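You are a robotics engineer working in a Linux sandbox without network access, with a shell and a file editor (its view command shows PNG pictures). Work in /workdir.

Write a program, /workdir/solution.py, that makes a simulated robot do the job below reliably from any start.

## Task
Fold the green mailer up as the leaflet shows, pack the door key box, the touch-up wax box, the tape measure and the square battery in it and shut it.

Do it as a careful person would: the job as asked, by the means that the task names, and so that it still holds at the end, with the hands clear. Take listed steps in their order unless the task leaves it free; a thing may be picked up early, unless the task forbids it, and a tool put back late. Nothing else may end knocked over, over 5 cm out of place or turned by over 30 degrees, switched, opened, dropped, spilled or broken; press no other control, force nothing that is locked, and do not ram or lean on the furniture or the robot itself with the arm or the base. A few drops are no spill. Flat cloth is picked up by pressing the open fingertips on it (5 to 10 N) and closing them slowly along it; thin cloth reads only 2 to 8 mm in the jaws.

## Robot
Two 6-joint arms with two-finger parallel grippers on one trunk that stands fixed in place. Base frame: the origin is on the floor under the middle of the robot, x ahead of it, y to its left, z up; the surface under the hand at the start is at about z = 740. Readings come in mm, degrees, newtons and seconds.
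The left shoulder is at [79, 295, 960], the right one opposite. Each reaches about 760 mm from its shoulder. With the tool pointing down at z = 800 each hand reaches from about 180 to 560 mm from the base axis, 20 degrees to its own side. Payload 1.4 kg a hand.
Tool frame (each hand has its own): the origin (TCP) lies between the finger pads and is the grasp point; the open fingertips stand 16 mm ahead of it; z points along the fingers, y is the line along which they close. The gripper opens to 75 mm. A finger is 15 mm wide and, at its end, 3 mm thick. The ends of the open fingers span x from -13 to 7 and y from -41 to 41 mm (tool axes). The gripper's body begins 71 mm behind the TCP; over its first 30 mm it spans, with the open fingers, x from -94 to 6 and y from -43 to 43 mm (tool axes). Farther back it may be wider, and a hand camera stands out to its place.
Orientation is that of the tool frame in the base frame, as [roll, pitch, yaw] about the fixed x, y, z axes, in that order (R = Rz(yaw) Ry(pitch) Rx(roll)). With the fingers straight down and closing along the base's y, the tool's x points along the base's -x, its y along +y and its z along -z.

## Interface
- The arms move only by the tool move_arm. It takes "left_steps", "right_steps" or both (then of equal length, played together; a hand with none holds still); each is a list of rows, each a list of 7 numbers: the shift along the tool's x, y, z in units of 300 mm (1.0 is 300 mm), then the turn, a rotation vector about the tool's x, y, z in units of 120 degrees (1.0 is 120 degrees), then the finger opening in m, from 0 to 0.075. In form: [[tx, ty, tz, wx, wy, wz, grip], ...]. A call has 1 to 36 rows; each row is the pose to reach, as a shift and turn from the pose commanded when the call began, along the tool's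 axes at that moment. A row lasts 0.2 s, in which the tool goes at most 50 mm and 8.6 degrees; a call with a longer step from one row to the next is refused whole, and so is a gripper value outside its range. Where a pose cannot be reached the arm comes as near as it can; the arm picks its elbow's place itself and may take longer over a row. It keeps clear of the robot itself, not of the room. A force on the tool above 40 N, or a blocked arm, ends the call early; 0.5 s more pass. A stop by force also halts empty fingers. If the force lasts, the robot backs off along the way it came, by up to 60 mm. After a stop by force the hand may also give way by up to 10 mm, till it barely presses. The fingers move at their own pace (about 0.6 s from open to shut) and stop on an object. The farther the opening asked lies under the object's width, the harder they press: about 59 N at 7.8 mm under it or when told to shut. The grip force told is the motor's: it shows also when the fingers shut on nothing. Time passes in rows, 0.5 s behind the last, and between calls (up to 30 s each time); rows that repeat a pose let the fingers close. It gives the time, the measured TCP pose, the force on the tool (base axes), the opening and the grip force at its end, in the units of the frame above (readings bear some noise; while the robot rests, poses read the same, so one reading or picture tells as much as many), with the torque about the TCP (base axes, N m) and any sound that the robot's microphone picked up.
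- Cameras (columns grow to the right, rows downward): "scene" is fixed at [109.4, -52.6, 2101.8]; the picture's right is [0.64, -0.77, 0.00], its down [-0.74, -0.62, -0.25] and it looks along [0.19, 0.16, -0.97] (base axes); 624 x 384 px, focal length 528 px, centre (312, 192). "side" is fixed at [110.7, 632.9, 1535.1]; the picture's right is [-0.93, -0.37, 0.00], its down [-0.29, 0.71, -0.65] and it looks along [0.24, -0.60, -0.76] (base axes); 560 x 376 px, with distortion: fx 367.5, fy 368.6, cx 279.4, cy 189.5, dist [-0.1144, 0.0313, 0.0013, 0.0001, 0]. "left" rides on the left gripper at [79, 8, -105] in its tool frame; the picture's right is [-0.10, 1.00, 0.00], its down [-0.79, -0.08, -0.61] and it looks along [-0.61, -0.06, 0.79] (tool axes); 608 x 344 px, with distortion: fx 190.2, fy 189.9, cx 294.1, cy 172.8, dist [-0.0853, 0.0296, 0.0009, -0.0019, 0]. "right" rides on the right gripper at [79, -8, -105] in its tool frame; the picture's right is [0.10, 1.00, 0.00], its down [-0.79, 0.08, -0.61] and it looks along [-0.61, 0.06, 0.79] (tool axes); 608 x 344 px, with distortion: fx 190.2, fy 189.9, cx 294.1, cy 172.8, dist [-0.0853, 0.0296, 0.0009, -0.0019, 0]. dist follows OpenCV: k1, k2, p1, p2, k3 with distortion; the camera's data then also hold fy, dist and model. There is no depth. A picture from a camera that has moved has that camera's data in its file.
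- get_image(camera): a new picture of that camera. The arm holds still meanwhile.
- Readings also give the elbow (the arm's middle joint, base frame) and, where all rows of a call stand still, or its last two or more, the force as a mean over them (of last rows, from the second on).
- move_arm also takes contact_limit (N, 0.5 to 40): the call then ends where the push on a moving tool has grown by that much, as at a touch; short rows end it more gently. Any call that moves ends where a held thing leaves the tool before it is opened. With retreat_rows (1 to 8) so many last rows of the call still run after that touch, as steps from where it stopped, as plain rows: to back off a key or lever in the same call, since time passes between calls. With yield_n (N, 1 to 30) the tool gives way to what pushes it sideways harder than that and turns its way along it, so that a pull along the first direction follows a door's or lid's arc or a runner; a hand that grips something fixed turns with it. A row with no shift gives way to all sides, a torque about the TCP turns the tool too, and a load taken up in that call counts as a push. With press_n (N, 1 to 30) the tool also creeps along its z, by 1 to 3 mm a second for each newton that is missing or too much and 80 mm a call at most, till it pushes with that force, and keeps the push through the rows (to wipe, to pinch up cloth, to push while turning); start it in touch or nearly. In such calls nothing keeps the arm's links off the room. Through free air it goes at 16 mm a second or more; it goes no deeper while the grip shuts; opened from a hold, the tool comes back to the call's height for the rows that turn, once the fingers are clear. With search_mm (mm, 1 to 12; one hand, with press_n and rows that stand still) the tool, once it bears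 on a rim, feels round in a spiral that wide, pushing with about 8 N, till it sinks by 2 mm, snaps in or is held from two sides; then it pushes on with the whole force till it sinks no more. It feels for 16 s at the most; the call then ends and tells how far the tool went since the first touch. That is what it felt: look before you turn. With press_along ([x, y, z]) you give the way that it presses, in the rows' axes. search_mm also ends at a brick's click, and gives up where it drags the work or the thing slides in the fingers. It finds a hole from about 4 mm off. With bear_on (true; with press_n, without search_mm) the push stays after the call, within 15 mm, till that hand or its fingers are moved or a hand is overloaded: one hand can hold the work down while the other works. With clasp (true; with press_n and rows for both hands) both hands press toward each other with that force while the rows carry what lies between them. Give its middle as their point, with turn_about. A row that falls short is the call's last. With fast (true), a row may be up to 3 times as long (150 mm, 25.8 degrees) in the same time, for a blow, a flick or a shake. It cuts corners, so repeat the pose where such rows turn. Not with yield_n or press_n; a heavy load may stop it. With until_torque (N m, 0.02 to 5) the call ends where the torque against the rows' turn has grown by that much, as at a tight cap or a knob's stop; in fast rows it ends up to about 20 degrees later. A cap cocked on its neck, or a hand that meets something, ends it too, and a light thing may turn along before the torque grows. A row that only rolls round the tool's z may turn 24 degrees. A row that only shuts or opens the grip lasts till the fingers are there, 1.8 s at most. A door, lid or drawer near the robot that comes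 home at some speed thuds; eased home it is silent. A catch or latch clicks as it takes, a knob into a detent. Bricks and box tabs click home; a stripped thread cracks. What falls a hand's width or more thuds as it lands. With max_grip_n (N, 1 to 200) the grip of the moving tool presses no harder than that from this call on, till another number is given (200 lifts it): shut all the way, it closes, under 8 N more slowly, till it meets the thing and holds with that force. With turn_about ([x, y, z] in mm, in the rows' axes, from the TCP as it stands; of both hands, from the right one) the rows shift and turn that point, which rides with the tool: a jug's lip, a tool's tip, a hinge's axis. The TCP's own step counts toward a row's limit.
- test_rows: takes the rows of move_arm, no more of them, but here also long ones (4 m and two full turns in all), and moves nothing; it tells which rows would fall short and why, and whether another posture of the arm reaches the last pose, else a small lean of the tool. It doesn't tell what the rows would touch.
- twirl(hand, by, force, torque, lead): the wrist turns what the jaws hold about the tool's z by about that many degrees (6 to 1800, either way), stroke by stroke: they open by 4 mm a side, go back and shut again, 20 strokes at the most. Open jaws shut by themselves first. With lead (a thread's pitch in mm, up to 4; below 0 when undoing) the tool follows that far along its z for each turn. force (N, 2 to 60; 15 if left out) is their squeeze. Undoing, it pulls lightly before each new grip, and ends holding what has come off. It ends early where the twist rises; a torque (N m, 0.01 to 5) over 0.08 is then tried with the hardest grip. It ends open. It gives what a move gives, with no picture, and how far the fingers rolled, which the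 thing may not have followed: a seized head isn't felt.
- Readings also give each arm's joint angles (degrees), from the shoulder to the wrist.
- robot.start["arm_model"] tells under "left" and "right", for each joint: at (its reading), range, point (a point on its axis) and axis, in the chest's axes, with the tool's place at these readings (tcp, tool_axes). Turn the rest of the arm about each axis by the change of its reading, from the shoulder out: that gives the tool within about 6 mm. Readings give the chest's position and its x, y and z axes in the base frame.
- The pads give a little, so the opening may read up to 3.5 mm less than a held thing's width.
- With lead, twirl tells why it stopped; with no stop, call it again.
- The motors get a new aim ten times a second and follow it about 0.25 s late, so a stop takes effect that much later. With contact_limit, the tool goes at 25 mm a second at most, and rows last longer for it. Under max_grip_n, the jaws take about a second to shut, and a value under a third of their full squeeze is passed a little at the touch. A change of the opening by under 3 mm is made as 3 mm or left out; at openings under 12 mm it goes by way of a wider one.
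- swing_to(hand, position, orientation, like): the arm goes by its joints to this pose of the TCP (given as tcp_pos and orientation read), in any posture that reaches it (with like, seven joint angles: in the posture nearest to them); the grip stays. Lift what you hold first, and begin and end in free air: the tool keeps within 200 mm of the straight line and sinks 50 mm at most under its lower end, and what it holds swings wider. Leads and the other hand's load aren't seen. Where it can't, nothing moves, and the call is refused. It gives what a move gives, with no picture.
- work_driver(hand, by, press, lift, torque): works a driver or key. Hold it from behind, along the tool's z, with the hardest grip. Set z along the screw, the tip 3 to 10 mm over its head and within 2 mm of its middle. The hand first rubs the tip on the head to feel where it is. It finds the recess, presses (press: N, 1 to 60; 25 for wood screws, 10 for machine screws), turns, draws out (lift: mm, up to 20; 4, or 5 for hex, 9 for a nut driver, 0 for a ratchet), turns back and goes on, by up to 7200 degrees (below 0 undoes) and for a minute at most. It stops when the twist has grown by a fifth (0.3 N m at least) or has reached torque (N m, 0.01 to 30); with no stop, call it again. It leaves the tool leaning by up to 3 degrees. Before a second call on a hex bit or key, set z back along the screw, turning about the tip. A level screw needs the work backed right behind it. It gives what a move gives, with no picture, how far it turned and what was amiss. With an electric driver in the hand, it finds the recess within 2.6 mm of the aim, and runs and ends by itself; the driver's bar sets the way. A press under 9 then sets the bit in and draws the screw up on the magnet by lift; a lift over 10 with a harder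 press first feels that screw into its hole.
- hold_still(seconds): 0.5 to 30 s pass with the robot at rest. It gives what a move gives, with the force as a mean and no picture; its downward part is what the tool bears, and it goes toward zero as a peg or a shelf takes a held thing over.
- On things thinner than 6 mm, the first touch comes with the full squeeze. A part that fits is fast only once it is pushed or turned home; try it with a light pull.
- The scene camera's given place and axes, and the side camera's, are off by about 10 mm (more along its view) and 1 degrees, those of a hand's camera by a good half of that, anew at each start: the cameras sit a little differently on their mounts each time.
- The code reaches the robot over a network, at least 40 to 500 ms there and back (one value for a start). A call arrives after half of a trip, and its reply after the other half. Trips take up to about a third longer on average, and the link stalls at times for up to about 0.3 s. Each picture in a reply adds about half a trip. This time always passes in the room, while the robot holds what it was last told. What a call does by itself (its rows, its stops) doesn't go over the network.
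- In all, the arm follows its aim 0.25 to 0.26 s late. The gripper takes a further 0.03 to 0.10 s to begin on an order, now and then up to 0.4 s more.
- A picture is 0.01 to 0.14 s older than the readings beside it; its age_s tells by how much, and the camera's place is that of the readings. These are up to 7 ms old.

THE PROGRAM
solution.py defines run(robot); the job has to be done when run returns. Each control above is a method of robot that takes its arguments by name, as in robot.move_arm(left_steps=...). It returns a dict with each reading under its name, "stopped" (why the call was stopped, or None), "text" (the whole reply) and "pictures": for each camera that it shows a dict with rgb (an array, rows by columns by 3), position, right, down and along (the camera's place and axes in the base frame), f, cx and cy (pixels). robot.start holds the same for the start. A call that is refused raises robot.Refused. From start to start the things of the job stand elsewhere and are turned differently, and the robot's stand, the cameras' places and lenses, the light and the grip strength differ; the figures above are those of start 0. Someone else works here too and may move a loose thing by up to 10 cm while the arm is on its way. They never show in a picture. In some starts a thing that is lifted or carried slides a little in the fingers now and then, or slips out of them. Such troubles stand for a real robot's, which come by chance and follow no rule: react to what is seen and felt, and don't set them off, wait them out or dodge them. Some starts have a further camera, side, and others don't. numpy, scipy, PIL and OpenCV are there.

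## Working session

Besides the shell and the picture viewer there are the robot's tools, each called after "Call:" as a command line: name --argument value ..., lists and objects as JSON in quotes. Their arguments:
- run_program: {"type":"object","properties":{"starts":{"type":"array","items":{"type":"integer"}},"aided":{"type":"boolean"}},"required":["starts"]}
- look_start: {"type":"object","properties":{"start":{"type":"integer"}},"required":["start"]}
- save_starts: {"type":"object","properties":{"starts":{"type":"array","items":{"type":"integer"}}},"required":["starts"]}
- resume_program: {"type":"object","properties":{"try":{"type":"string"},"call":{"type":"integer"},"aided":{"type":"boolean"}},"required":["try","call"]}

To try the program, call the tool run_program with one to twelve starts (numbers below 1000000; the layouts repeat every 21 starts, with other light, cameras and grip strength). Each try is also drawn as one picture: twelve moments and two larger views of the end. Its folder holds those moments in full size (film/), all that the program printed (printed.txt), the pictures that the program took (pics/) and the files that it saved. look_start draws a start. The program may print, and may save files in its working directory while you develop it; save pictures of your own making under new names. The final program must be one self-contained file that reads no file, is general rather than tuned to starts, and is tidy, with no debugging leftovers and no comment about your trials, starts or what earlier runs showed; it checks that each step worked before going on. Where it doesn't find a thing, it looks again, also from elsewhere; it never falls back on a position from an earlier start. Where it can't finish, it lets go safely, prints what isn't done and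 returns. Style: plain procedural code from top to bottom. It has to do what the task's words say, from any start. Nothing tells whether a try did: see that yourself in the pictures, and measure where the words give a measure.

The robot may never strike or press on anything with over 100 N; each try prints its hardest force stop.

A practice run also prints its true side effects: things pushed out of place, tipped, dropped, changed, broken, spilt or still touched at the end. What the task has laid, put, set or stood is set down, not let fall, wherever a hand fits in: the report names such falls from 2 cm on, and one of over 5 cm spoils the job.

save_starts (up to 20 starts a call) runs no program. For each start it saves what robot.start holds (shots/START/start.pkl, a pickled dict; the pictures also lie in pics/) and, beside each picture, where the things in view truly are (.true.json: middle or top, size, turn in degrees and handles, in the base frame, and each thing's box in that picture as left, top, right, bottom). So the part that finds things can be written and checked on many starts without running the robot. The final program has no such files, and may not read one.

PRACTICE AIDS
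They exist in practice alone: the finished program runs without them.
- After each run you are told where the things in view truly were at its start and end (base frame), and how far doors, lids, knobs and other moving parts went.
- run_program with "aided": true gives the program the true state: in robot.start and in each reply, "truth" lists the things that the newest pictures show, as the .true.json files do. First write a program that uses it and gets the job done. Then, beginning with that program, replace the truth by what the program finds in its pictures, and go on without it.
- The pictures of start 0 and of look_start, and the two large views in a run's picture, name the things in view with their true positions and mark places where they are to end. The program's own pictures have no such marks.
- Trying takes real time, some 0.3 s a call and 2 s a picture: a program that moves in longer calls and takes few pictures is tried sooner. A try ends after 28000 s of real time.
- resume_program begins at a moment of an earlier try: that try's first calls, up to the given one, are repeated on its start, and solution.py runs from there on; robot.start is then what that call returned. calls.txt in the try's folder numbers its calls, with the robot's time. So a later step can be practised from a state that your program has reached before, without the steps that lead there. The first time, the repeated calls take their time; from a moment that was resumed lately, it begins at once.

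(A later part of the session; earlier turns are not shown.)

Call:
run_program --starts '[22,32,41,45,46,48,49,51,52,54]' --aided true

```text
start 22: the program ran to its end; ended at 1205 s after 531 calls; force stops 0; side effects: none; picture: runs/056_start22/film.png
truly, at the start (base frame, mm): green mailer middle [326.0, -55.0, 741.0], turned -68.0 degrees; door key box middle [317.0, 206.0, 748.0], turned -113.0 degrees; green mailer inside top [330.0, -53.0, 743.0], turned -68.0 degrees; touch-up wax box middle [403.0, 155.0, 748.0], turned 34.0 degrees; tape measure middle [398.0, -315.0, 748.0], turned 16.0 degrees; square battery middle [273.0, -340.0, 748.0], turned -33.0 degrees; green mailer right wall top middle [382.0, -194.0, 741.0], turned to 0.0 degrees (shut 90.0, open 0.0); green mailer left back ear middle [362.0, 76.0, 741.0], turned to 0.0 degrees (shut 90.0, open 0.0); green mailer right outer wall middle [370.0, -164.0, 741.0], turned to -0.0 degrees (shut 90.0, open 0.0); green mailer left outer wall middle [283.0, 54.0, 741.0], turned to -0.0 degrees (shut 90.0, open 0.0); green mailer right front ear middle [291.0, -186.0, 741.0], turned to -0.0 degrees (shut 90.0, open 0.0); green mailer left wall top middle [271.0, 85.0, 741.0], turned to 0.0 degrees (shut 90.0, open 0.0); green mailer right inner wall middle [393.0, -223.0, 741.0], turned to 0.0 degrees (shut 90.0, open 0.0); green mailer left inner wall middle [259.0, 114.0, 741.0], turned to 0.0 degrees (shut 90.0, open 0.0); green mailer left lid wing middle [443.0, 98.0, 741.0], turned to 0.0 degrees (shut 90.0, open 0.0); green mailer right back ear middle [442.0, -125.0, 741.0], turned to 0.0 degrees (shut 90.0, open 0.0)
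truly, at the end (base frame, mm): green mailer middle [387.0, -2.0, 741.0], turned -91.0 degrees; door key box middle [390.0, 42.0, 751.0], turned 179.0 degrees; green mailer inside top [391.0, -2.0, 743.0], turned -91.0 degrees; touch-up wax box middle [394.0, 2.0, 751.0], turned -3.0 degrees; tape measure middle [405.0, -48.0, 751.0], turned 90.0 degrees; square battery middle [363.0, -50.0, 751.0], turned -91.0 degrees; green mailer right wall top middle [385.0, -87.0, 799.0], turned to 94.0 degrees (shut 90.0, open 0.0); green mailer left wall top middle [389.0, 83.0, 799.0], turned to 93.5 degrees (shut 90.0, open 0.0); green mailer right outer wall middle [385.0, -90.0, 771.0], turned to 89.5 degrees (shut 90.0, open 0.0); green mailer left outer wall middle [389.0, 87.0, 771.0], turned to 89.5 degrees (shut 90.0, open 0.0); green mailer right lid wing middle [386.0, -79.0, 777.0], turned to 88.9 degrees (shut 90.0, open 0.0); green mailer left lid wing middle [389.0, 74.0, 777.0], turned to 93.8 degrees (shut 90.0, open 0.0); green mailer right back ear middle [415.0, -88.0, 769.0], turned to 89.5 degrees (shut 90.0, open 0.0); green mailer right inner wall middle [385.0, -83.0, 771.0], turned to 85.3 degrees (shut 90.0, open 0.0); green mailer left inner wall middle [389.0, 79.0, 771.0], turned to 85.8 degrees (shut 90.0, open 0.0); green mailer left back ear middle [419.0, 82.0, 769.0], turned to 89.5 degrees (shut 90.0, open 0.0)
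truly, parts that move: green mailer right wall top turns from 90 (shut) to 0 (open) degrees: 0 at the start, 0 to 98.3 on the way, 94 at the end; green mailer left back ear turns from 90 (shut) to 0 (open) degrees: 0 at the start, -10.2 to 157.7 on the way, 89.5 at the end; green mailer right outer wall turns from 90 (shut) to 0 (open) degrees: -0 at the start, -0 to 90.7 on the way, 89.5 at the end; green mailer left outer wall turns from 90 (shut) to 0 (open) degrees: -0 at the start, -0 to 90.5 on the way, 89.5 at the end; green mailer right front ear turns from 90 (shut) to 0 (open) degrees: -0 at the start, -4.6 to 172 on the way, 89.5 at the end; green mailer left wall top turns from 90 (shut) to 0 (open) degrees: 0 at the start, 0 to 99.2 on the way, 93.5 at the end; green mailer right inner wall turns from 90 (shut) to 0 (open) degrees: 0 at the start, 0 to 100.9 on the way, 85.3 at the end; green mailer left inner wall turns from 90 (shut) to 0 (open) degrees: 0 at the start, 0 to 100.5 on the way, 85.8 at the end
The mailer is folded, packed and shut.

start 32: the program ran to its end; ended at 1303 s after 527 calls; force stops 1, the hardest at 40 N; side effects: none; picture: runs/056_start32/film.png
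truly, at the start (base frame, mm): green mailer middle [469.0, 136.0, 741.0], turned 179.0 degrees; door key box middle [395.0, 387.0, 748.0], turned 0.0 degrees; green mailer inside top [469.0, 132.0, 743.0], turned 179.0 degrees; touch-up wax box middle [521.0, 399.0, 748.0], turned 165.0 degrees; tape measure middle [532.0, -152.0, 748.0], turned 99.0 degrees; square battery middle [340.0, -327.0, 748.0], turned -6.0 degrees; green mailer right front ear middle [362.0, 220.0, 741.0], turned to -0.0 degrees (shut 90.0, open 0.0); green mailer right wall top middle [319.0, 140.0, 741.0], turned to 0.0 degrees (shut 90.0, open 0.0); green mailer right inner wall middle [287.0, 140.0, 741.0], turned to 0.0 degrees (shut 90.0, open 0.0); green mailer right outer wall middle [351.0, 139.0, 741.0], turned to 0.0 degrees (shut 90.0, open 0.0); green mailer front wall middle [471.0, 219.0, 741.0], turned to -0.0 degrees (shut 90.0, open 0.0); green mailer right back ear middle [359.0, 57.0, 741.0], turned to 0.0 degrees (shut 90.0, open 0.0); green mailer left front ear middle [579.0, 216.0, 741.0], turned to -0.0 degrees (shut 90.0, open 0.0); green mailer back wall middle [467.0, 53.0, 741.0], turned to 0.0 degrees (shut 90.0, open 0.0); green mailer left outer wall middle [586.0, 134.0, 741.0], turned to -0.0 degrees (shut 90.0, open 0.0); green mailer right lid wing middle [367.0, -26.0, 742.0], turned to -0.0 degrees (shut 90.0, open 0.0)
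truly, at the end (base frame, mm): green mailer middle [393.0, 3.0, 741.0], turned -88.0 degrees; door key box middle [396.0, 47.0, 751.0], turned 1.0 degrees; green mailer inside top [397.0, 3.0, 743.0], turned -88.0 degrees; touch-up wax box middle [397.0, 8.0, 751.0], turned 174.0 degrees; tape measure middle [416.0, -42.0, 751.0], turned 90.0 degrees; square battery middle [374.0, -41.0, 751.0], turned 91.0 degrees; green mailer right wall top middle [396.0, -82.0, 799.0], turned to 93.0 degrees (shut 90.0, open 0.0); green mailer left wall top middle [390.0, 88.0, 799.0], turned to 93.2 degrees (shut 90.0, open 0.0); green mailer right outer wall middle [396.0, -86.0, 771.0], turned to 89.5 degrees (shut 90.0, open 0.0); green mailer right lid wing middle [396.0, -74.0, 776.0], turned to 91.3 degrees (shut 90.0, open 0.0); green mailer left outer wall middle [390.0, 91.0, 771.0], turned to 89.5 degrees (shut 90.0, open 0.0); green mailer right front ear middle [365.0, -83.0, 769.0], turned to 89.5 degrees (shut 90.0, open 0.0); green mailer right inner wall middle [396.0, -79.0, 771.0], turned to 86.3 degrees (shut 90.0, open 0.0); green mailer left lid wing middle [391.0, 80.0, 776.0], turned to 88.9 degrees (shut 90.0, open 0.0); green mailer right back ear middle [426.0, -81.0, 769.0], turned to 89.5 degrees (shut 90.0, open 0.0); green mailer left inner wall middle [391.0, 84.0, 771.0], turned to 86.1 degrees (shut 90.0, open 0.0)
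truly, parts that move: green mailer right front ear turns from 90 (shut) to 0 (open) degrees: -0 at the start, -5.3 to 167.6 on the way, 89.5 at the end; green mailer right wall top turns from 90 (shut) to 0 (open) degrees: 0 at the start, -0.1 to 98.2 on the way, 93 at the end; green mailer right inner wall turns from 90 (shut) to 0 (open) degrees: 0 at the start, -0.1 to 109.2 on the way, 86.3 at the end; green mailer right outer wall turns from 90 (shut) to 0 (open) degrees: 0 at the start, 0 to 90.7 on the way, 89.5 at the end; green mailer front wall turns from 90 (shut) to 0 (open) degrees: -0 at the start, -0 to 138.5 on the way, 89.4 at the end; green mailer right back ear turns from 90 (shut) to 0 (open) degrees: 0 at the start, -7.1 to 156 on the way, 89.5 at the end; green mailer left front ear turns from 90 (shut) to 0 (open) degrees: -0 at the start, -5.3 to 172 on the way, 89.5 at the end; green mailer back wall turns from 90 (shut) to 0 (open) degrees: 0 at the start, -0.1 to 144.3 on the way, 91.3 at the end
Trouble with lifting the front wall's edge: stopped in row 14 (left hand): the force on the tool passed its limit at 40 N (the readings are from after the stop); the commanded pose is now the measured one.
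Trouble with packing the door key box: stopped in row 6 (left hand): the held thing left the tool; the commanded pose is now the measured one.
The mailer is folded, packed and shut.

start 41: the program ran to its end; ended at 1107 s after 546 calls; force stops 0; side effects: none; picture: runs/056_start41/film.png
truly, at the start (base frame, mm): green mailer middle [321.0, 58.0, 741.0], turned 23.0 degrees; door key box middle [461.0, 366.0, 748.0], turned 31.0 degrees; green mailer inside top [320.0, 62.0, 743.0], turned 23.0 degrees; touch-up wax box middle [230.0, 424.0, 748.0], turned -126.0 degrees; tape measure middle [523.0, -140.0, 748.0], turned -144.0 degrees; square battery middle [187.0, -117.0, 748.0], turned 64.0 degrees; green mailer left front ear middle [252.0, -59.0, 741.0], turned to -0.0 degrees (shut 90.0, open 0.0); green mailer right lid wing middle [349.0, 248.0, 741.0], turned to 0.0 degrees (shut 90.0, open 0.0); green mailer lid middle [258.0, 210.0, 741.0], turned to -0.0 degrees (shut 90.0, open 0.0); green mailer left outer wall middle [213.0, 13.0, 741.0], turned to -0.0 degrees (shut 90.0, open 0.0); green mailer front wall middle [353.0, -18.0, 741.0], turned to 0.0 degrees (shut 90.0, open 0.0); green mailer tuck flap middle [229.0, 282.0, 741.0], turned to -0.0 degrees (shut 90.0, open 0.0); green mailer left wall top middle [183.0, 1.0, 741.0], turned to -0.0 degrees (shut 90.0, open 0.0); green mailer left inner wall middle [154.0, -12.0, 741.0], turned to 0.0 degrees (shut 90.0, open 0.0); green mailer right back ear middle [391.0, 175.0, 741.0], turned to 0.0 degrees (shut 90.0, open 0.0); green mailer back wall middle [290.0, 135.0, 741.0], turned to -0.0 degrees (shut 90.0, open 0.0)
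truly, at the end (base frame, mm): green mailer middle [396.0, -5.0, 741.0], turned -93.0 degrees; door key box middle [402.0, 42.0, 751.0], turned -5.0 degrees; touch-up wax box middle [406.0, 4.0, 751.0], turned 170.0 degrees; square battery middle [375.0, -46.0, 751.0], turned -94.0 degrees; green mailer right wall top middle [392.0, -90.0, 799.0], turned to 93.3 degrees (shut 90.0, open 0.0); green mailer left wall top middle [400.0, 80.0, 799.0], turned to 94.2 degrees (shut 90.0, open 0.0); green mailer right outer wall middle [391.0, -93.0, 771.0], turned to 89.5 degrees (shut 90.0, open 0.0); green mailer right lid wing middle [393.0, -82.0, 777.0], turned to 89.0 degrees (shut 90.0, open 0.0); green mailer left outer wall middle [401.0, 83.0, 771.0], turned to 89.5 degrees (shut 90.0, open 0.0); green mailer right inner wall middle [392.0, -86.0, 771.0], turned to 86.0 degrees (shut 90.0, open 0.0); green mailer left lid wing middle [401.0, 71.0, 777.0], turned to 92.0 degrees (shut 90.0, open 0.0); green mailer right back ear middle [421.0, -92.0, 769.0], turned to 89.5 degrees (shut 90.0, open 0.0); green mailer left inner wall middle [400.0, 76.0, 771.0], turned to 85.1 degrees (shut 90.0, open 0.0); green mailer left back ear middle [430.0, 78.0, 769.0], turned to 89.5 degrees (shut 90.0, open 0.0); green mailer lid middle [397.0, -5.0, 798.0], turned to 90.9 degrees (shut 90.0, open 0.0); green mailer back wall middle [449.0, -8.0, 771.0], turned to 91.0 degrees (shut 90.0, open 0.0)
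truly, parts that move: green mailer left front ear turns from 90 (shut) to 0 (open) degrees: -0 at the start, -4.4 to 172 on the way, 89.5 at the end; green mailer right lid wing turns from 90 (shut) to 0 (open) degrees: 0 at the start, 0 to 159.5 on the way, 89 at the end; green mailer lid turns from 90 (shut) to 0 (open) degrees: -0 at the start, -14.2 to 91.5 on the way, 90.9 at the end; green mailer left outer wall turns from 90 (shut) to 0 (open) degrees: -0 at the start, -0.1 to 90.5 on the way, 89.5 at the end; green mailer front wall turns from 90 (shut) to 0 (open) degrees: 0 at the start, 0 to 137.9 on the way, 89.3 at the end; green mailer tuck flap turns from 90 (shut) to 0 (open) degrees: -0 at the start, -0.3 to 133.8 on the way, 88.7 at the end; green mailer left wall top turns from 90 (shut) to 0 (open) degrees: -0 at the start, -0 to 99.1 on the way, 94.2 at the end; green mailer left inner wall turns from 90 (shut) to 0 (open) degrees: 0 at the start, 0 to 101.9 on the way, 85.1 at the end
Trouble with putting the square battery aside: stopped in row 22 (right hand): the held thing left the tool; the commanded pose is now the measured one.
The mailer is folded, packed and shut.

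start 45: the program ran to its end; ended at 1097 s after 544 calls; force stops 0; side effects: none; picture: runs/056_start45/film.png
truly, at the start (base frame, mm): green mailer middle [293.0, 138.0, 741.0], turned -99.0 degrees; door key box middle [244.0, 436.0, 748.0], turned 144.0 degrees; green mailer inside top [297.0, 137.0, 743.0], turned -99.0 degrees; touch-up wax box middle [446.0, 320.0, 748.0], turned -113.0 degrees; tape measure middle [374.0, -161.0, 748.0], turned 109.0 degrees; square battery middle [350.0, -247.0, 748.0], turned -177.0 degrees; green mailer right inner wall middle [264.0, -42.0, 741.0], turned to 0.0 degrees (shut 90.0, open 0.0); green mailer right wall top middle [269.0, -10.0, 741.0], turned to 0.0 degrees (shut 90.0, open 0.0); green mailer right outer wall middle [274.0, 22.0, 741.0], turned to -0.0 degrees (shut 90.0, open 0.0); green mailer right back ear middle [356.0, 17.0, 741.0], turned to 0.0 degrees (shut 90.0, open 0.0); green mailer right front ear middle [195.0, 43.0, 741.0], turned to -0.0 degrees (shut 90.0, open 0.0); green mailer left outer wall middle [312.0, 254.0, 741.0], turned to -0.0 degrees (shut 90.0, open 0.0); green mailer left wall top middle [317.0, 285.0, 741.0], turned to 0.0 degrees (shut 90.0, open 0.0); green mailer left inner wall middle [322.0, 317.0, 741.0], turned to 0.0 degrees (shut 90.0, open 0.0); green mailer left front ear middle [230.0, 258.0, 741.0], turned to -0.0 degrees (shut 90.0, open 0.0); green mailer left back ear middle [391.0, 232.0, 741.0], turned to 0.0 degrees (shut 90.0, open 0.0)
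truly, at the end (base frame, mm): green mailer middle [386.0, 3.0, 741.0], turned -91.0 degrees; door key box middle [395.0, 45.0, 751.0], turned 176.0 degrees; green mailer inside top [390.0, 2.0, 743.0], turned -91.0 degrees; touch-up wax box middle [393.0, 5.0, 751.0], turned 177.0 degrees; tape measure middle [404.0, -46.0, 751.0], turned -179.0 degrees; square battery middle [368.0, -44.0, 751.0], turned -90.0 degrees; green mailer right wall top middle [384.0, -83.0, 799.0], turned to 93.3 degrees (shut 90.0, open 0.0); green mailer left wall top middle [388.0, 88.0, 799.0], turned to 93.5 degrees (shut 90.0, open 0.0); green mailer right outer wall middle [384.0, -86.0, 771.0], turned to 89.5 degrees (shut 90.0, open 0.0); green mailer left outer wall middle [388.0, 91.0, 771.0], turned to 89.5 degrees (shut 90.0, open 0.0); green mailer right lid wing middle [385.0, -73.0, 776.0], turned to 93.2 degrees (shut 90.0, open 0.0); green mailer left lid wing middle [389.0, 79.0, 776.0], turned to 90.8 degrees (shut 90.0, open 0.0); green mailer right inner wall middle [384.0, -79.0, 771.0], turned to 86.0 degrees (shut 90.0, open 0.0); green mailer right back ear middle [414.0, -83.0, 769.0], turned to 89.5 degrees (shut 90.0, open 0.0); green mailer left inner wall middle [388.0, 84.0, 771.0], turned to 85.8 degrees (shut 90.0, open 0.0); green mailer right front ear middle [354.0, -82.0, 769.0], turned to 89.5 degrees (shut 90.0, open 0.0)
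truly, parts that move: green mailer right inner wall turns from 90 (shut) to 0 (open) degrees: 0 at the start, 0 to 99.5 on the way, 86 at the end; green mailer right wall top turns from 90 (shut) to 0 (open) degrees: 0 at the start, -0.1 to 98 on the way, 93.3 at the end; green mailer right outer wall turns from 90 (shut) to 0 (open) degrees: -0 at the start, -0 to 90.7 on the way, 89.5 at the end; green mailer right back ear turns from 90 (shut) to 0 (open) degrees: 0 at the start, -9.9 to 158.1 on the way, 89.5 at the end; green mailer right front ear turns from 90 (shut) to 0 (open) degrees: -0 at the start, -4.6 to 172 on the way, 89.5 at the end; green mailer left outer wall turns from 90 (shut) to 0 (open) degrees: -0 at the start, -0 to 90.5 on the way, 89.5 at the end; green mailer left wall top turns from 90 (shut) to 0 (open) degrees: 0 at the start, 0 to 99.2 on the way, 93.5 at the end; green mailer left inner wall turns from 90 (shut) to 0 (open) degrees: 0 at the start, 0 to 98.9 on the way, 85.8 at the end
Trouble with packing the door key box: stopped in row 1 (left hand): the held thing left the tool; the commanded pose is now the measured one.
The mailer is folded, packed and shut.

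start 46: the program ran to its end; ended at 1206 s after 604 calls; force stops 1, the hardest at 40 N; side effects: none; picture: runs/056_start46/film.png
truly, at the start (base frame, mm): green mailer middle [393.0, -75.0, 741.0], turned 75.0 degrees; door key box middle [375.0, 189.0, 748.0], turned -17.0 degrees; green mailer inside top [389.0, -74.0, 743.0], turned 75.0 degrees; touch-up wax box middle [233.0, 178.0, 748.0], turned 99.0 degrees; tape measure middle [520.0, -310.0, 748.0], turned 112.0 degrees; square battery middle [362.0, -402.0, 748.0], turned 154.0 degrees; green mailer left wall top middle [355.0, -220.0, 741.0], turned to 0.0 degrees (shut 90.0, open 0.0); green mailer left outer wall middle [363.0, -189.0, 741.0], turned to -0.0 degrees (shut 90.0, open 0.0); green mailer right back ear middle [342.0, 51.0, 741.0], turned to 0.0 degrees (shut 90.0, open 0.0); green mailer left inner wall middle [347.0, -251.0, 741.0], turned to 0.0 degrees (shut 90.0, open 0.0); green mailer right lid wing middle [258.0, 62.0, 741.0], turned to 0.0 degrees (shut 90.0, open 0.0); green mailer left back ear middle [286.0, -159.0, 741.0], turned to 0.0 degrees (shut 90.0, open 0.0); green mailer left front ear middle [444.0, -201.0, 741.0], turned to -0.0 degrees (shut 90.0, open 0.0); green mailer right wall top middle [431.0, 70.0, 741.0], turned to 0.0 degrees (shut 90.0, open 0.0); green mailer right outer wall middle [423.0, 38.0, 741.0], turned to -0.0 degrees (shut 90.0, open 0.0); green mailer right inner wall middle [439.0, 100.0, 741.0], turned to 0.0 degrees (shut 90.0, open 0.0)
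truly, at the end (base frame, mm): green mailer middle [388.0, 4.0, 741.0], turned -92.0 degrees; door key box middle [390.0, 54.0, 751.0], turned -4.0 degrees; green mailer inside top [392.0, 4.0, 743.0], turned -92.0 degrees; touch-up wax box middle [394.0, 9.0, 751.0], turned 177.0 degrees; tape measure middle [408.0, -42.0, 751.0], turned 87.0 degrees; square battery middle [363.0, -41.0, 751.0], turned -93.0 degrees; green mailer left wall top middle [391.0, 89.0, 799.0], turned to 93.2 degrees (shut 90.0, open 0.0); green mailer right wall top middle [384.0, -81.0, 799.0], turned to 92.6 degrees (shut 90.0, open 0.0); green mailer left outer wall middle [392.0, 92.0, 771.0], turned to 89.5 degrees (shut 90.0, open 0.0); green mailer right outer wall middle [384.0, -85.0, 771.0], turned to 89.5 degrees (shut 90.0, open 0.0); green mailer left lid wing middle [392.0, 81.0, 776.0], turned to 88.9 degrees (shut 90.0, open 0.0); green mailer right lid wing middle [385.0, -74.0, 776.0], turned to 88.9 degrees (shut 90.0, open 0.0); green mailer left inner wall middle [391.0, 85.0, 771.0], turned to 86.1 degrees (shut 90.0, open 0.0); green mailer left front ear middle [361.0, 90.0, 769.0], turned to 89.5 degrees (shut 90.0, open 0.0); green mailer right back ear middle [414.0, -83.0, 769.0], turned to 89.5 degrees (shut 90.0, open 0.0); green mailer right inner wall middle [384.0, -78.0, 771.0], turned to 86.7 degrees (shut 90.0, open 0.0)
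truly, parts that move: green mailer left wall top turns from 90 (shut) to 0 (open) degrees: 0 at the start, 0 to 98.7 on the way, 93.2 at the end; green mailer left outer wall turns from 90 (shut) to 0 (open) degrees: -0 at the start, -0 to 90.6 on the way, 89.5 at the end; green mailer right back ear turns from 90 (shut) to 0 (open) degrees: 0 at the start, -22 to 160.1 on the way, 89.5 at the end; green mailer left inner wall turns from 90 (shut) to 0 (open) degrees: 0 at the start, 0 to 108.5 on the way, 86.1 at the end; green mailer right lid wing turns from 90 (shut) to 0 (open) degrees: 0 at the start, 0 to 154.7 on the way, 88.9 at the end; green mailer left back ear turns from 90 (shut) to 0 (open) degrees: 0 at the start, -9.6 to 156.9 on the way, 89.5 at the end; green mailer left front ear turns from 90 (shut) to 0 (open) degrees: -0 at the start, -4.3 to 172 on the way, 89.5 at the end; green mailer right wall top turns from 90 (shut) to 0 (open) degrees: 0 at the start, -0.1 to 98.2 on the way, 92.6 at the end
Trouble with closing the left side wall: stopped in row 1 (right hand): the force on the tool passed its limit at 40 N (the readings are from after the stop); the commanded pose is now the measured one.
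The mailer is folded, packed and shut.

start 48: the program ran to its end; ended at 1121 s after 542 calls; force stops 0; side effects: none; picture: runs/056_start48/film.png
truly, at the start (base frame, mm): green mailer middle [351.0, 86.0, 741.0], turned -110.0 degrees; door key box middle [261.0, 443.0, 748.0], turned -162.0 degrees; green mailer inside top [355.0, 84.0, 743.0], turned -110.0 degrees; touch-up wax box middle [522.0, 284.0, 748.0], turned 150.0 degrees; tape measure middle [242.0, -227.0, 748.0], turned -148.0 degrees; square battery middle [316.0, -196.0, 748.0], turned 42.0 degrees; green mailer right wall top middle [299.0, -55.0, 741.0], turned to 0.0 degrees (shut 90.0, open 0.0); green mailer right inner wall middle [288.0, -85.0, 741.0], turned to 0.0 degrees (shut 90.0, open 0.0); green mailer left front ear middle [312.0, 216.0, 741.0], turned to -0.0 degrees (shut 90.0, open 0.0); green mailer right outer wall middle [310.0, -24.0, 741.0], turned to -0.0 degrees (shut 90.0, open 0.0); green mailer right back ear middle [390.0, -44.0, 741.0], turned to 0.0 degrees (shut 90.0, open 0.0); green mailer left wall top middle [403.0, 226.0, 741.0], turned to 0.0 degrees (shut 90.0, open 0.0); green mailer left outer wall middle [392.0, 196.0, 741.0], turned to -0.0 degrees (shut 90.0, open 0.0); green mailer left inner wall middle [414.0, 256.0, 741.0], turned to 0.0 degrees (shut 90.0, open 0.0); green mailer right front ear middle [237.0, 12.0, 741.0], turned to -0.0 degrees (shut 90.0, open 0.0); green mailer front wall middle [273.0, 114.0, 741.0], turned to 0.0 degrees (shut 90.0, open 0.0)
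truly, at the end (base frame, mm): green mailer middle [388.0, -10.0, 741.0], turned -93.0 degrees; door key box middle [397.0, 38.0, 751.0], turned 175.0 degrees; green mailer inside top [392.0, -10.0, 743.0], turned -93.0 degrees; touch-up wax box middle [395.0, 1.0, 751.0], turned 175.0 degrees; tape measure middle [408.0, -56.0, 751.0], turned -4.0 degrees; square battery middle [365.0, -51.0, 751.0], turned 88.0 degrees; green mailer right wall top middle [383.0, -95.0, 799.0], turned to 93.3 degrees (shut 90.0, open 0.0); green mailer left wall top middle [393.0, 76.0, 799.0], turned to 94.2 degrees (shut 90.0, open 0.0); green mailer right outer wall middle [383.0, -98.0, 771.0], turned to 89.5 degrees (shut 90.0, open 0.0); green mailer right lid wing middle [384.0, -87.0, 776.0], turned to 89.4 degrees (shut 90.0, open 0.0); green mailer right back ear middle [413.0, -96.0, 769.0], turned to 89.5 degrees (shut 90.0, open 0.0); green mailer right inner wall middle [383.0, -91.0, 771.0], turned to 86.0 degrees (shut 90.0, open 0.0); green mailer right front ear middle [353.0, -93.0, 769.0], turned to 89.5 degrees (shut 90.0, open 0.0); green mailer left outer wall middle [393.0, 79.0, 771.0], turned to 89.5 degrees (shut 90.0, open 0.0); green mailer left lid wing middle [393.0, 68.0, 776.0], turned to 88.9 degrees (shut 90.0, open 0.0); green mailer left front ear middle [362.0, 77.0, 769.0], turned to 89.5 degrees (shut 90.0, open 0.0)
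truly, parts that move: green mailer right wall top turns from 90 (shut) to 0 (open) degrees: 0 at the start, -0.1 to 98.2 on the way, 93.3 at the end; green mailer right inner wall turns from 90 (shut) to 0 (open) degrees: 0 at the start, 0 to 99.3 on the way, 86 at the end; green mailer left front ear turns from 90 (shut) to 0 (open) degrees: -0 at the start, -4.3 to 172 on the way, 89.5 at the end; green mailer right outer wall turns from 90 (shut) to 0 (open) degrees: -0 at the start, -0 to 90.7 on the way, 89.5 at the end; green mailer right back ear turns from 90 (shut) to 0 (open) degrees: 0 at the start, -8.6 to 158.2 on the way, 89.5 at the end; green mailer left wall top turns from 90 (shut) to 0 (open) degrees: 0 at the start, 0 to 98.2 on the way, 94.2 at the end; green mailer left outer wall turns from 90 (shut) to 0 (open) degrees: -0 at the start, -0 to 90.5 on the way, 89.5 at the end; green mailer left inner wall turns from 90 (shut) to 0 (open) degrees: 0 at the start, 0 to 98 on the way, 84.9 at the end
The mailer is folded, packed and shut.

start 49: the program ran to its end; ended at 1132 s after 550 calls; force stops 0; side effects: none; picture: runs/056_start49/film.png
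truly, at the start (base frame, mm): green mailer middle [462.0, 6.0, 741.0], turned -107.0 degrees; door key box middle [593.0, 325.0, 748.0], turned 3.0 degrees; green mailer inside top [466.0, 5.0, 743.0], turned -107.0 degrees; touch-up wax box middle [627.0, 218.0, 748.0], turned -138.0 degrees; tape measure middle [536.0, -238.0, 748.0], turned 16.0 degrees; square battery middle [443.0, -317.0, 748.0], turned -90.0 degrees; green mailer right inner wall middle [410.0, -168.0, 741.0], turned to 0.0 degrees (shut 90.0, open 0.0); green mailer right wall top middle [419.0, -137.0, 741.0], turned to 0.0 degrees (shut 90.0, open 0.0); green mailer right front ear middle [353.0, -74.0, 741.0], turned to -0.0 degrees (shut 90.0, open 0.0); green mailer right outer wall middle [429.0, -106.0, 741.0], turned to -0.0 degrees (shut 90.0, open 0.0); green mailer left front ear middle [416.0, 134.0, 741.0], turned to -0.0 degrees (shut 90.0, open 0.0); green mailer right back ear middle [509.0, -121.0, 741.0], turned to 0.0 degrees (shut 90.0, open 0.0); green mailer front wall middle [383.0, 30.0, 741.0], turned to 0.0 degrees (shut 90.0, open 0.0); green mailer left outer wall middle [496.0, 119.0, 741.0], turned to -0.0 degrees (shut 90.0, open 0.0); green mailer left wall top middle [506.0, 150.0, 741.0], turned to 0.0 degrees (shut 90.0, open 0.0); green mailer left inner wall middle [515.0, 180.0, 741.0], turned to 0.0 degrees (shut 90.0, open 0.0)
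truly, at the end (base frame, mm): green mailer middle [399.0, 1.0, 741.0], turned -90.0 degrees; door key box middle [404.0, 43.0, 751.0], turned -2.0 degrees; green mailer inside top [403.0, 1.0, 743.0], turned -90.0 degrees; touch-up wax box middle [405.0, 5.0, 751.0], turned 178.0 degrees; tape measure middle [417.0, -46.0, 751.0], turned -90.0 degrees; square battery middle [381.0, -45.0, 751.0], turned 90.0 degrees; green mailer right wall top middle [398.0, -84.0, 799.0], turned to 93.2 degrees (shut 90.0, open 0.0); green mailer left wall top middle [399.0, 86.0, 799.0], turned to 93.9 degrees (shut 90.0, open 0.0); green mailer right outer wall middle [398.0, -88.0, 771.0], turned to 89.5 degrees (shut 90.0, open 0.0); green mailer right lid wing middle [399.0, -76.0, 776.0], turned to 90.2 degrees (shut 90.0, open 0.0); green mailer right inner wall middle [398.0, -81.0, 771.0], turned to 86.0 degrees (shut 90.0, open 0.0); green mailer right front ear middle [368.0, -84.0, 769.0], turned to 89.5 degrees (shut 90.0, open 0.0); green mailer right back ear middle [428.0, -84.0, 769.0], turned to 89.5 degrees (shut 90.0, open 0.0); green mailer left outer wall middle [399.0, 89.0, 771.0], turned to 89.5 degrees (shut 90.0, open 0.0); green mailer left lid wing middle [400.0, 78.0, 776.0], turned to 88.9 degrees (shut 90.0, open 0.0); green mailer left front ear middle [369.0, 86.0, 769.0], turned to 89.5 degrees (shut 90.0, open 0.0)
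truly, parts that move: green mailer right inner wall turns from 90 (shut) to 0 (open) degrees: 0 at the start, -0.1 to 104.2 on the way, 86 at the end; green mailer right wall top turns from 90 (shut) to 0 (open) degrees: 0 at the start, 0 to 97.7 on the way, 93.2 at the end; green mailer right front ear turns from 90 (shut) to 0 (open) degrees: -0 at the start, -4.8 to 172 on the way, 89.5 at the end; green mailer right outer wall turns from 90 (shut) to 0 (open) degrees: -0 at the start, -0.1 to 90.7 on the way, 89.5 at the end; green mailer left front ear turns from 90 (shut) to 0 (open) degrees: -0 at the start, -4.8 to 172 on the way, 89.5 at the end; green mailer right back ear turns from 90 (shut) to 0 (open) degrees: 0 at the start, -8.5 to 155.8 on the way, 89.5 at the end; green mailer front wall turns from 90 (shut) to 0 (open) degrees: 0 at the start, 0 to 138.2 on the way, 89.4 at the end; green mailer left outer wall turns from 90 (shut) to 0 (open) degrees: -0 at the start, -0 to 90.6 on the way, 89.5 at the end
The mailer is folded, packed and shut.

start 51: the program ran to its end; ended at 1037 s after 514 calls; force stops 0; side effects: none; picture: runs/056_start51/film.png
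truly, at the start (base frame, mm): green mailer middle [424.0, -58.0, 741.0], turned 35.0 degrees; door key box middle [543.0, 412.0, 748.0], turned -77.0 degrees; green mailer inside top [421.0, -55.0, 743.0], turned 35.0 degrees; touch-up wax box middle [569.0, 267.0, 748.0], turned 32.0 degrees; tape measure middle [447.0, -402.0, 748.0], turned 131.0 degrees; square battery middle [380.0, -259.0, 748.0], turned -107.0 degrees; green mailer left wall top middle [301.0, -144.0, 741.0], turned to 0.0 degrees (shut 90.0, open 0.0); green mailer left outer wall middle [327.0, -126.0, 741.0], turned to -0.0 degrees (shut 90.0, open 0.0); green mailer left inner wall middle [274.0, -162.0, 741.0], turned to 0.0 degrees (shut 90.0, open 0.0); green mailer left back ear middle [288.0, -53.0, 741.0], turned to 0.0 degrees (shut 90.0, open 0.0); green mailer left front ear middle [381.0, -188.0, 741.0], turned to -0.0 degrees (shut 90.0, open 0.0); green mailer back wall middle [376.0, 10.0, 741.0], turned to -0.0 degrees (shut 90.0, open 0.0); green mailer front wall middle [471.0, -126.0, 741.0], turned to 0.0 degrees (shut 90.0, open 0.0); green mailer left lid wing middle [249.0, 21.0, 741.0], turned to 0.0 degrees (shut 90.0, open 0.0); green mailer lid middle [330.0, 77.0, 741.0], turned to -0.0 degrees (shut 90.0, open 0.0); green mailer right outer wall middle [520.0, 9.0, 741.0], turned to -0.0 degrees (shut 90.0, open 0.0)
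truly, at the end (base frame, mm): green mailer middle [396.0, 2.0, 741.0], turned -89.0 degrees; door key box middle [404.0, 49.0, 751.0], turned -4.0 degrees; green mailer inside top [400.0, 2.0, 743.0], turned -89.0 degrees; touch-up wax box middle [401.0, 11.0, 751.0], turned -1.0 degrees; square battery middle [376.0, -40.0, 751.0], turned -89.0 degrees; green mailer right wall top middle [396.0, -83.0, 799.0], turned to 93.4 degrees (shut 90.0, open 0.0); green mailer left wall top middle [395.0, 88.0, 799.0], turned to 94.3 degrees (shut 90.0, open 0.0); green mailer right outer wall middle [397.0, -86.0, 771.0], turned to 89.5 degrees (shut 90.0, open 0.0); green mailer right lid wing middle [397.0, -75.0, 776.0], turned to 89.9 degrees (shut 90.0, open 0.0); green mailer right inner wall middle [396.0, -79.0, 771.0], turned to 85.9 degrees (shut 90.0, open 0.0); green mailer right front ear middle [366.0, -83.0, 769.0], turned to 89.5 degrees (shut 90.0, open 0.0); green mailer right back ear middle [426.0, -82.0, 769.0], turned to 89.5 degrees (shut 90.0, open 0.0); green mailer left outer wall middle [395.0, 91.0, 771.0], turned to 89.5 degrees (shut 90.0, open 0.0); green mailer left lid wing middle [396.0, 80.0, 776.0], turned to 88.9 degrees (shut 90.0, open 0.0); green mailer left inner wall middle [395.0, 84.0, 771.0], turned to 84.9 degrees (shut 90.0, open 0.0); green mailer left front ear middle [364.0, 87.0, 769.0], turned to 89.5 degrees (shut 90.0, open 0.0)
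truly, parts that move: green mailer left wall top turns from 90 (shut) to 0 (open) degrees: 0 at the start, -0.1 to 98.4 on the way, 94.3 at the end; green mailer left outer wall turns from 90 (shut) to 0 (open) degrees: -0 at the start, -0 to 90.6 on the way, 89.5 at the end; green mailer left inner wall turns from 90 (shut) to 0 (open) degrees: 0 at the start, 0 to 98.4 on the way, 84.9 at the end; green mailer left back ear turns from 90 (shut) to 0 (open) degrees: 0 at the start, -9.8 to 155.1 on the way, 89.5 at the end; green mailer left front ear turns from 90 (shut) to 0 (open) degrees: -0 at the start, -3.3 to 172 on the way, 89.5 at the end; green mailer back wall turns from 90 (shut) to 0 (open) degrees: -0 at the start, -0.1 to 145.8 on the way, 91.3 at the end; green mailer front wall turns from 90 (shut) to 0 (open) degrees: 0 at the start, 0 to 137.1 on the way, 89.4 at the end; green mailer left lid wing turns from 90 (shut) to 0 (open) degrees: 0 at the start, 0 to 157.5 on the way, 88.9 at the end
The mailer is folded, packed and shut.

start 52: the program ran to its end; ended at 1127 s after 559 calls; force stops 0; side effects: none; picture: runs/056_start52/film.png
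truly, at the start (base frame, mm): green mailer middle [418.0, 6.0, 741.0], turned -52.0 degrees; door key box middle [394.0, 274.0, 748.0], turned -7.0 degrees; green mailer inside top [421.0, 8.0, 743.0], turned -52.0 degrees; touch-up wax box middle [287.0, 257.0, 748.0], turned -134.0 degrees; tape measure middle [425.0, -226.0, 748.0], turned 115.0 degrees; square battery middle [402.0, -461.0, 748.0], turned 39.0 degrees; green mailer right front ear middle [420.0, -130.0, 741.0], turned to -0.0 degrees (shut 90.0, open 0.0); green mailer front wall middle [352.0, -45.0, 741.0], turned to 0.0 degrees (shut 90.0, open 0.0); green mailer left inner wall middle [306.0, 149.0, 741.0], turned to 0.0 degrees (shut 90.0, open 0.0); green mailer left wall top middle [326.0, 124.0, 741.0], turned to 0.0 degrees (shut 90.0, open 0.0); green mailer left outer wall middle [346.0, 99.0, 741.0], turned to -0.0 degrees (shut 90.0, open 0.0); green mailer right outer wall middle [490.0, -87.0, 741.0], turned to -0.0 degrees (shut 90.0, open 0.0); green mailer right wall top middle [510.0, -113.0, 741.0], turned to 0.0 degrees (shut 90.0, open 0.0); green mailer left front ear middle [287.0, 42.0, 741.0], turned to -0.0 degrees (shut 90.0, open 0.0); green mailer right inner wall middle [529.0, -138.0, 741.0], turned to 0.0 degrees (shut 90.0, open 0.0); green mailer left back ear middle [416.0, 142.0, 741.0], turned to 0.0 degrees (shut 90.0, open 0.0)
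truly, at the end (base frame, mm): green mailer middle [390.0, 4.0, 741.0], turned -90.0 degrees; door key box middle [399.0, 53.0, 751.0], turned -4.0 degrees; green mailer inside top [394.0, 4.0, 743.0], turned -90.0 degrees; touch-up wax box middle [397.0, 10.0, 751.0], turned 176.0 degrees; tape measure middle [412.0, -41.0, 751.0], turned -179.0 degrees; square battery middle [370.0, -39.0, 751.0], turned 91.0 degrees; green mailer right wall top middle [390.0, -81.0, 799.0], turned to 93.0 degrees (shut 90.0, open 0.0); green mailer left wall top middle [391.0, 90.0, 799.0], turned to 93.3 degrees (shut 90.0, open 0.0); green mailer right outer wall middle [389.0, -84.0, 771.0], turned to 89.5 degrees (shut 90.0, open 0.0); green mailer left outer wall middle [391.0, 93.0, 771.0], turned to 89.5 degrees (shut 90.0, open 0.0); green mailer right lid wing middle [390.0, -73.0, 776.0], turned to 88.9 degrees (shut 90.0, open 0.0); green mailer left lid wing middle [391.0, 82.0, 776.0], turned to 88.9 degrees (shut 90.0, open 0.0); green mailer right inner wall middle [390.0, -77.0, 771.0], turned to 86.3 degrees (shut 90.0, open 0.0); green mailer left inner wall middle [391.0, 86.0, 771.0], turned to 86.0 degrees (shut 90.0, open 0.0); green mailer right back ear middle [419.0, -81.0, 769.0], turned to 89.5 degrees (shut 90.0, open 0.0); green mailer left front ear middle [360.0, 90.0, 769.0], turned to 89.5 degrees (shut 90.0, open 0.0)
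truly, parts that move: green mailer right front ear turns from 90 (shut) to 0 (open) degrees: -0 at the start, -5.1 to 172 on the way, 89.5 at the end; green mailer front wall turns from 90 (shut) to 0 (open) degrees: 0 at the start, 0 to 138.4 on the way, 89.2 at the end; green mailer left inner wall turns from 90 (shut) to 0 (open) degrees: 0 at the start, -0.1 to 103.4 on the way, 86 at the end; green mailer left wall top turns from 90 (shut) to 0 (open) degrees: 0 at the start, -0.1 to 99.3 on the way, 93.3 at the end; green mailer left outer wall turns from 90 (shut) to 0 (open) degrees: -0 at the start, -0 to 90.5 on the way, 89.5 at the end; green mailer right outer wall turns from 90 (shut) to 0 (open) degrees: -0 at the start, -0 to 90.7 on the way, 89.5 at the end; green mailer right wall top turns from 90 (shut) to 0 (open) degrees: 0 at the start, 0 to 97.8 on the way, 93 at the end; green mailer left front ear turns from 90 (shut) to 0 (open) degrees: -0 at the start, -5.1 to 172 on the way, 89.5 at the end
The mailer is folded, packed and shut.

start 54: the program ran to its end; ended at 1311 s after 575 calls; force stops 0; side effects: none; picture: runs/056_start54/film.png
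truly, at the start (base frame, mm): green mailer middle [387.0, -66.0, 741.0], turned -36.0 degrees; door key box middle [422.0, 254.0, 748.0], turned 26.0 degrees; green mailer inside top [389.0, -63.0, 743.0], turned -36.0 degrees; touch-up wax box middle [281.0, 152.0, 748.0], turned 44.0 degrees; tape measure middle [342.0, -271.0, 748.0], turned 27.0 degrees; square battery middle [642.0, -276.0, 748.0], turned -44.0 degrees; green mailer left back ear middle [346.0, 63.0, 741.0], turned to 0.0 degrees (shut 90.0, open 0.0); green mailer front wall middle [339.0, -133.0, 741.0], turned to 0.0 degrees (shut 90.0, open 0.0); green mailer left wall top middle [265.0, 21.0, 741.0], turned to 0.0 degrees (shut 90.0, open 0.0); green mailer left outer wall middle [292.0, 2.0, 741.0], turned to -0.0 degrees (shut 90.0, open 0.0); green mailer right front ear middle [428.0, -196.0, 741.0], turned to -0.0 degrees (shut 90.0, open 0.0); green mailer left inner wall middle [240.0, 40.0, 741.0], turned to 0.0 degrees (shut 90.0, open 0.0); green mailer left lid wing middle [404.0, 125.0, 741.0], turned to 0.0 degrees (shut 90.0, open 0.0); green mailer back wall middle [436.0, 1.0, 741.0], turned to -0.0 degrees (shut 90.0, open 0.0); green mailer right outer wall middle [483.0, -135.0, 741.0], turned to -0.0 degrees (shut 90.0, open 0.0); green mailer lid middle [483.0, 67.0, 741.0], turned to -0.0 degrees (shut 90.0, open 0.0)
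truly, at the end (base frame, mm): green mailer middle [386.0, 6.0, 741.0], turned -91.0 degrees; door key box middle [386.0, 52.0, 751.0], turned -4.0 degrees; green mailer inside top [390.0, 6.0, 743.0], turned -91.0 degrees; touch-up wax box middle [391.0, 9.0, 751.0], turned -1.0 degrees; tape measure middle [406.0, -41.0, 751.0], turned -179.0 degrees; square battery middle [370.0, -42.0, 751.0], turned 89.0 degrees; green mailer right wall top middle [384.0, -79.0, 799.0], turned to 91.9 degrees (shut 90.0, open 0.0); green mailer left wall top middle [387.0, 92.0, 799.0], turned to 94.4 degrees (shut 90.0, open 0.0); green mailer right outer wall middle [384.0, -82.0, 771.0], turned to 89.5 degrees (shut 90.0, open 0.0); green mailer left outer wall middle [387.0, 95.0, 771.0], turned to 89.5 degrees (shut 90.0, open 0.0); green mailer right lid wing middle [385.0, -70.0, 776.0], turned to 92.8 degrees (shut 90.0, open 0.0); green mailer right back ear middle [414.0, -79.0, 769.0], turned to 89.5 degrees (shut 90.0, open 0.0); green mailer right inner wall middle [384.0, -75.0, 771.0], turned to 87.4 degrees (shut 90.0, open 0.0); green mailer left lid wing middle [388.0, 84.0, 776.0], turned to 89.2 degrees (shut 90.0, open 0.0); green mailer left inner wall middle [387.0, 88.0, 770.0], turned to 84.9 degrees (shut 90.0, open 0.0); green mailer left front ear middle [357.0, 92.0, 769.0], turned to 89.5 degrees (shut 90.0, open 0.0)
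truly, parts that move: green mailer left back ear turns from 90 (shut) to 0 (open) degrees: 0 at the start, -10.4 to 159.7 on the way, 89.5 at the end; green mailer front wall turns from 90 (shut) to 0 (open) degrees: 0 at the start, 0 to 137.1 on the way, 89.3 at the end; green mailer left wall top turns from 90 (shut) to 0 (open) degrees: 0 at the start, -0.1 to 98.2 on the way, 94.4 at the end; green mailer left outer wall turns from 90 (shut) to 0 (open) degrees: -0 at the start, -0 to 90.6 on the way, 89.5 at the end; green mailer right front ear turns from 90 (shut) to 0 (open) degrees: -0 at the start, -3.3 to 172 on the way, 89.5 at the end; green mailer left inner wall turns from 90 (shut) to 0 (open) degrees: 0 at the start, -0.1 to 99.3 on the way, 84.9 at the end; green mailer left lid wing turns from 90 (shut) to 0 (open) degrees: 0 at the start, 0 to 159.4 on the way, 89.2 at the end; green mailer back wall turns from 90 (shut) to 0 (open) degrees: -0 at the start, -0.2 to 146.1 on the way, 91.1 at the end
Trouble with packing the touch-up wax box: the fingers missed the touch-up wax box.
The mailer is folded, packed and shut.
```

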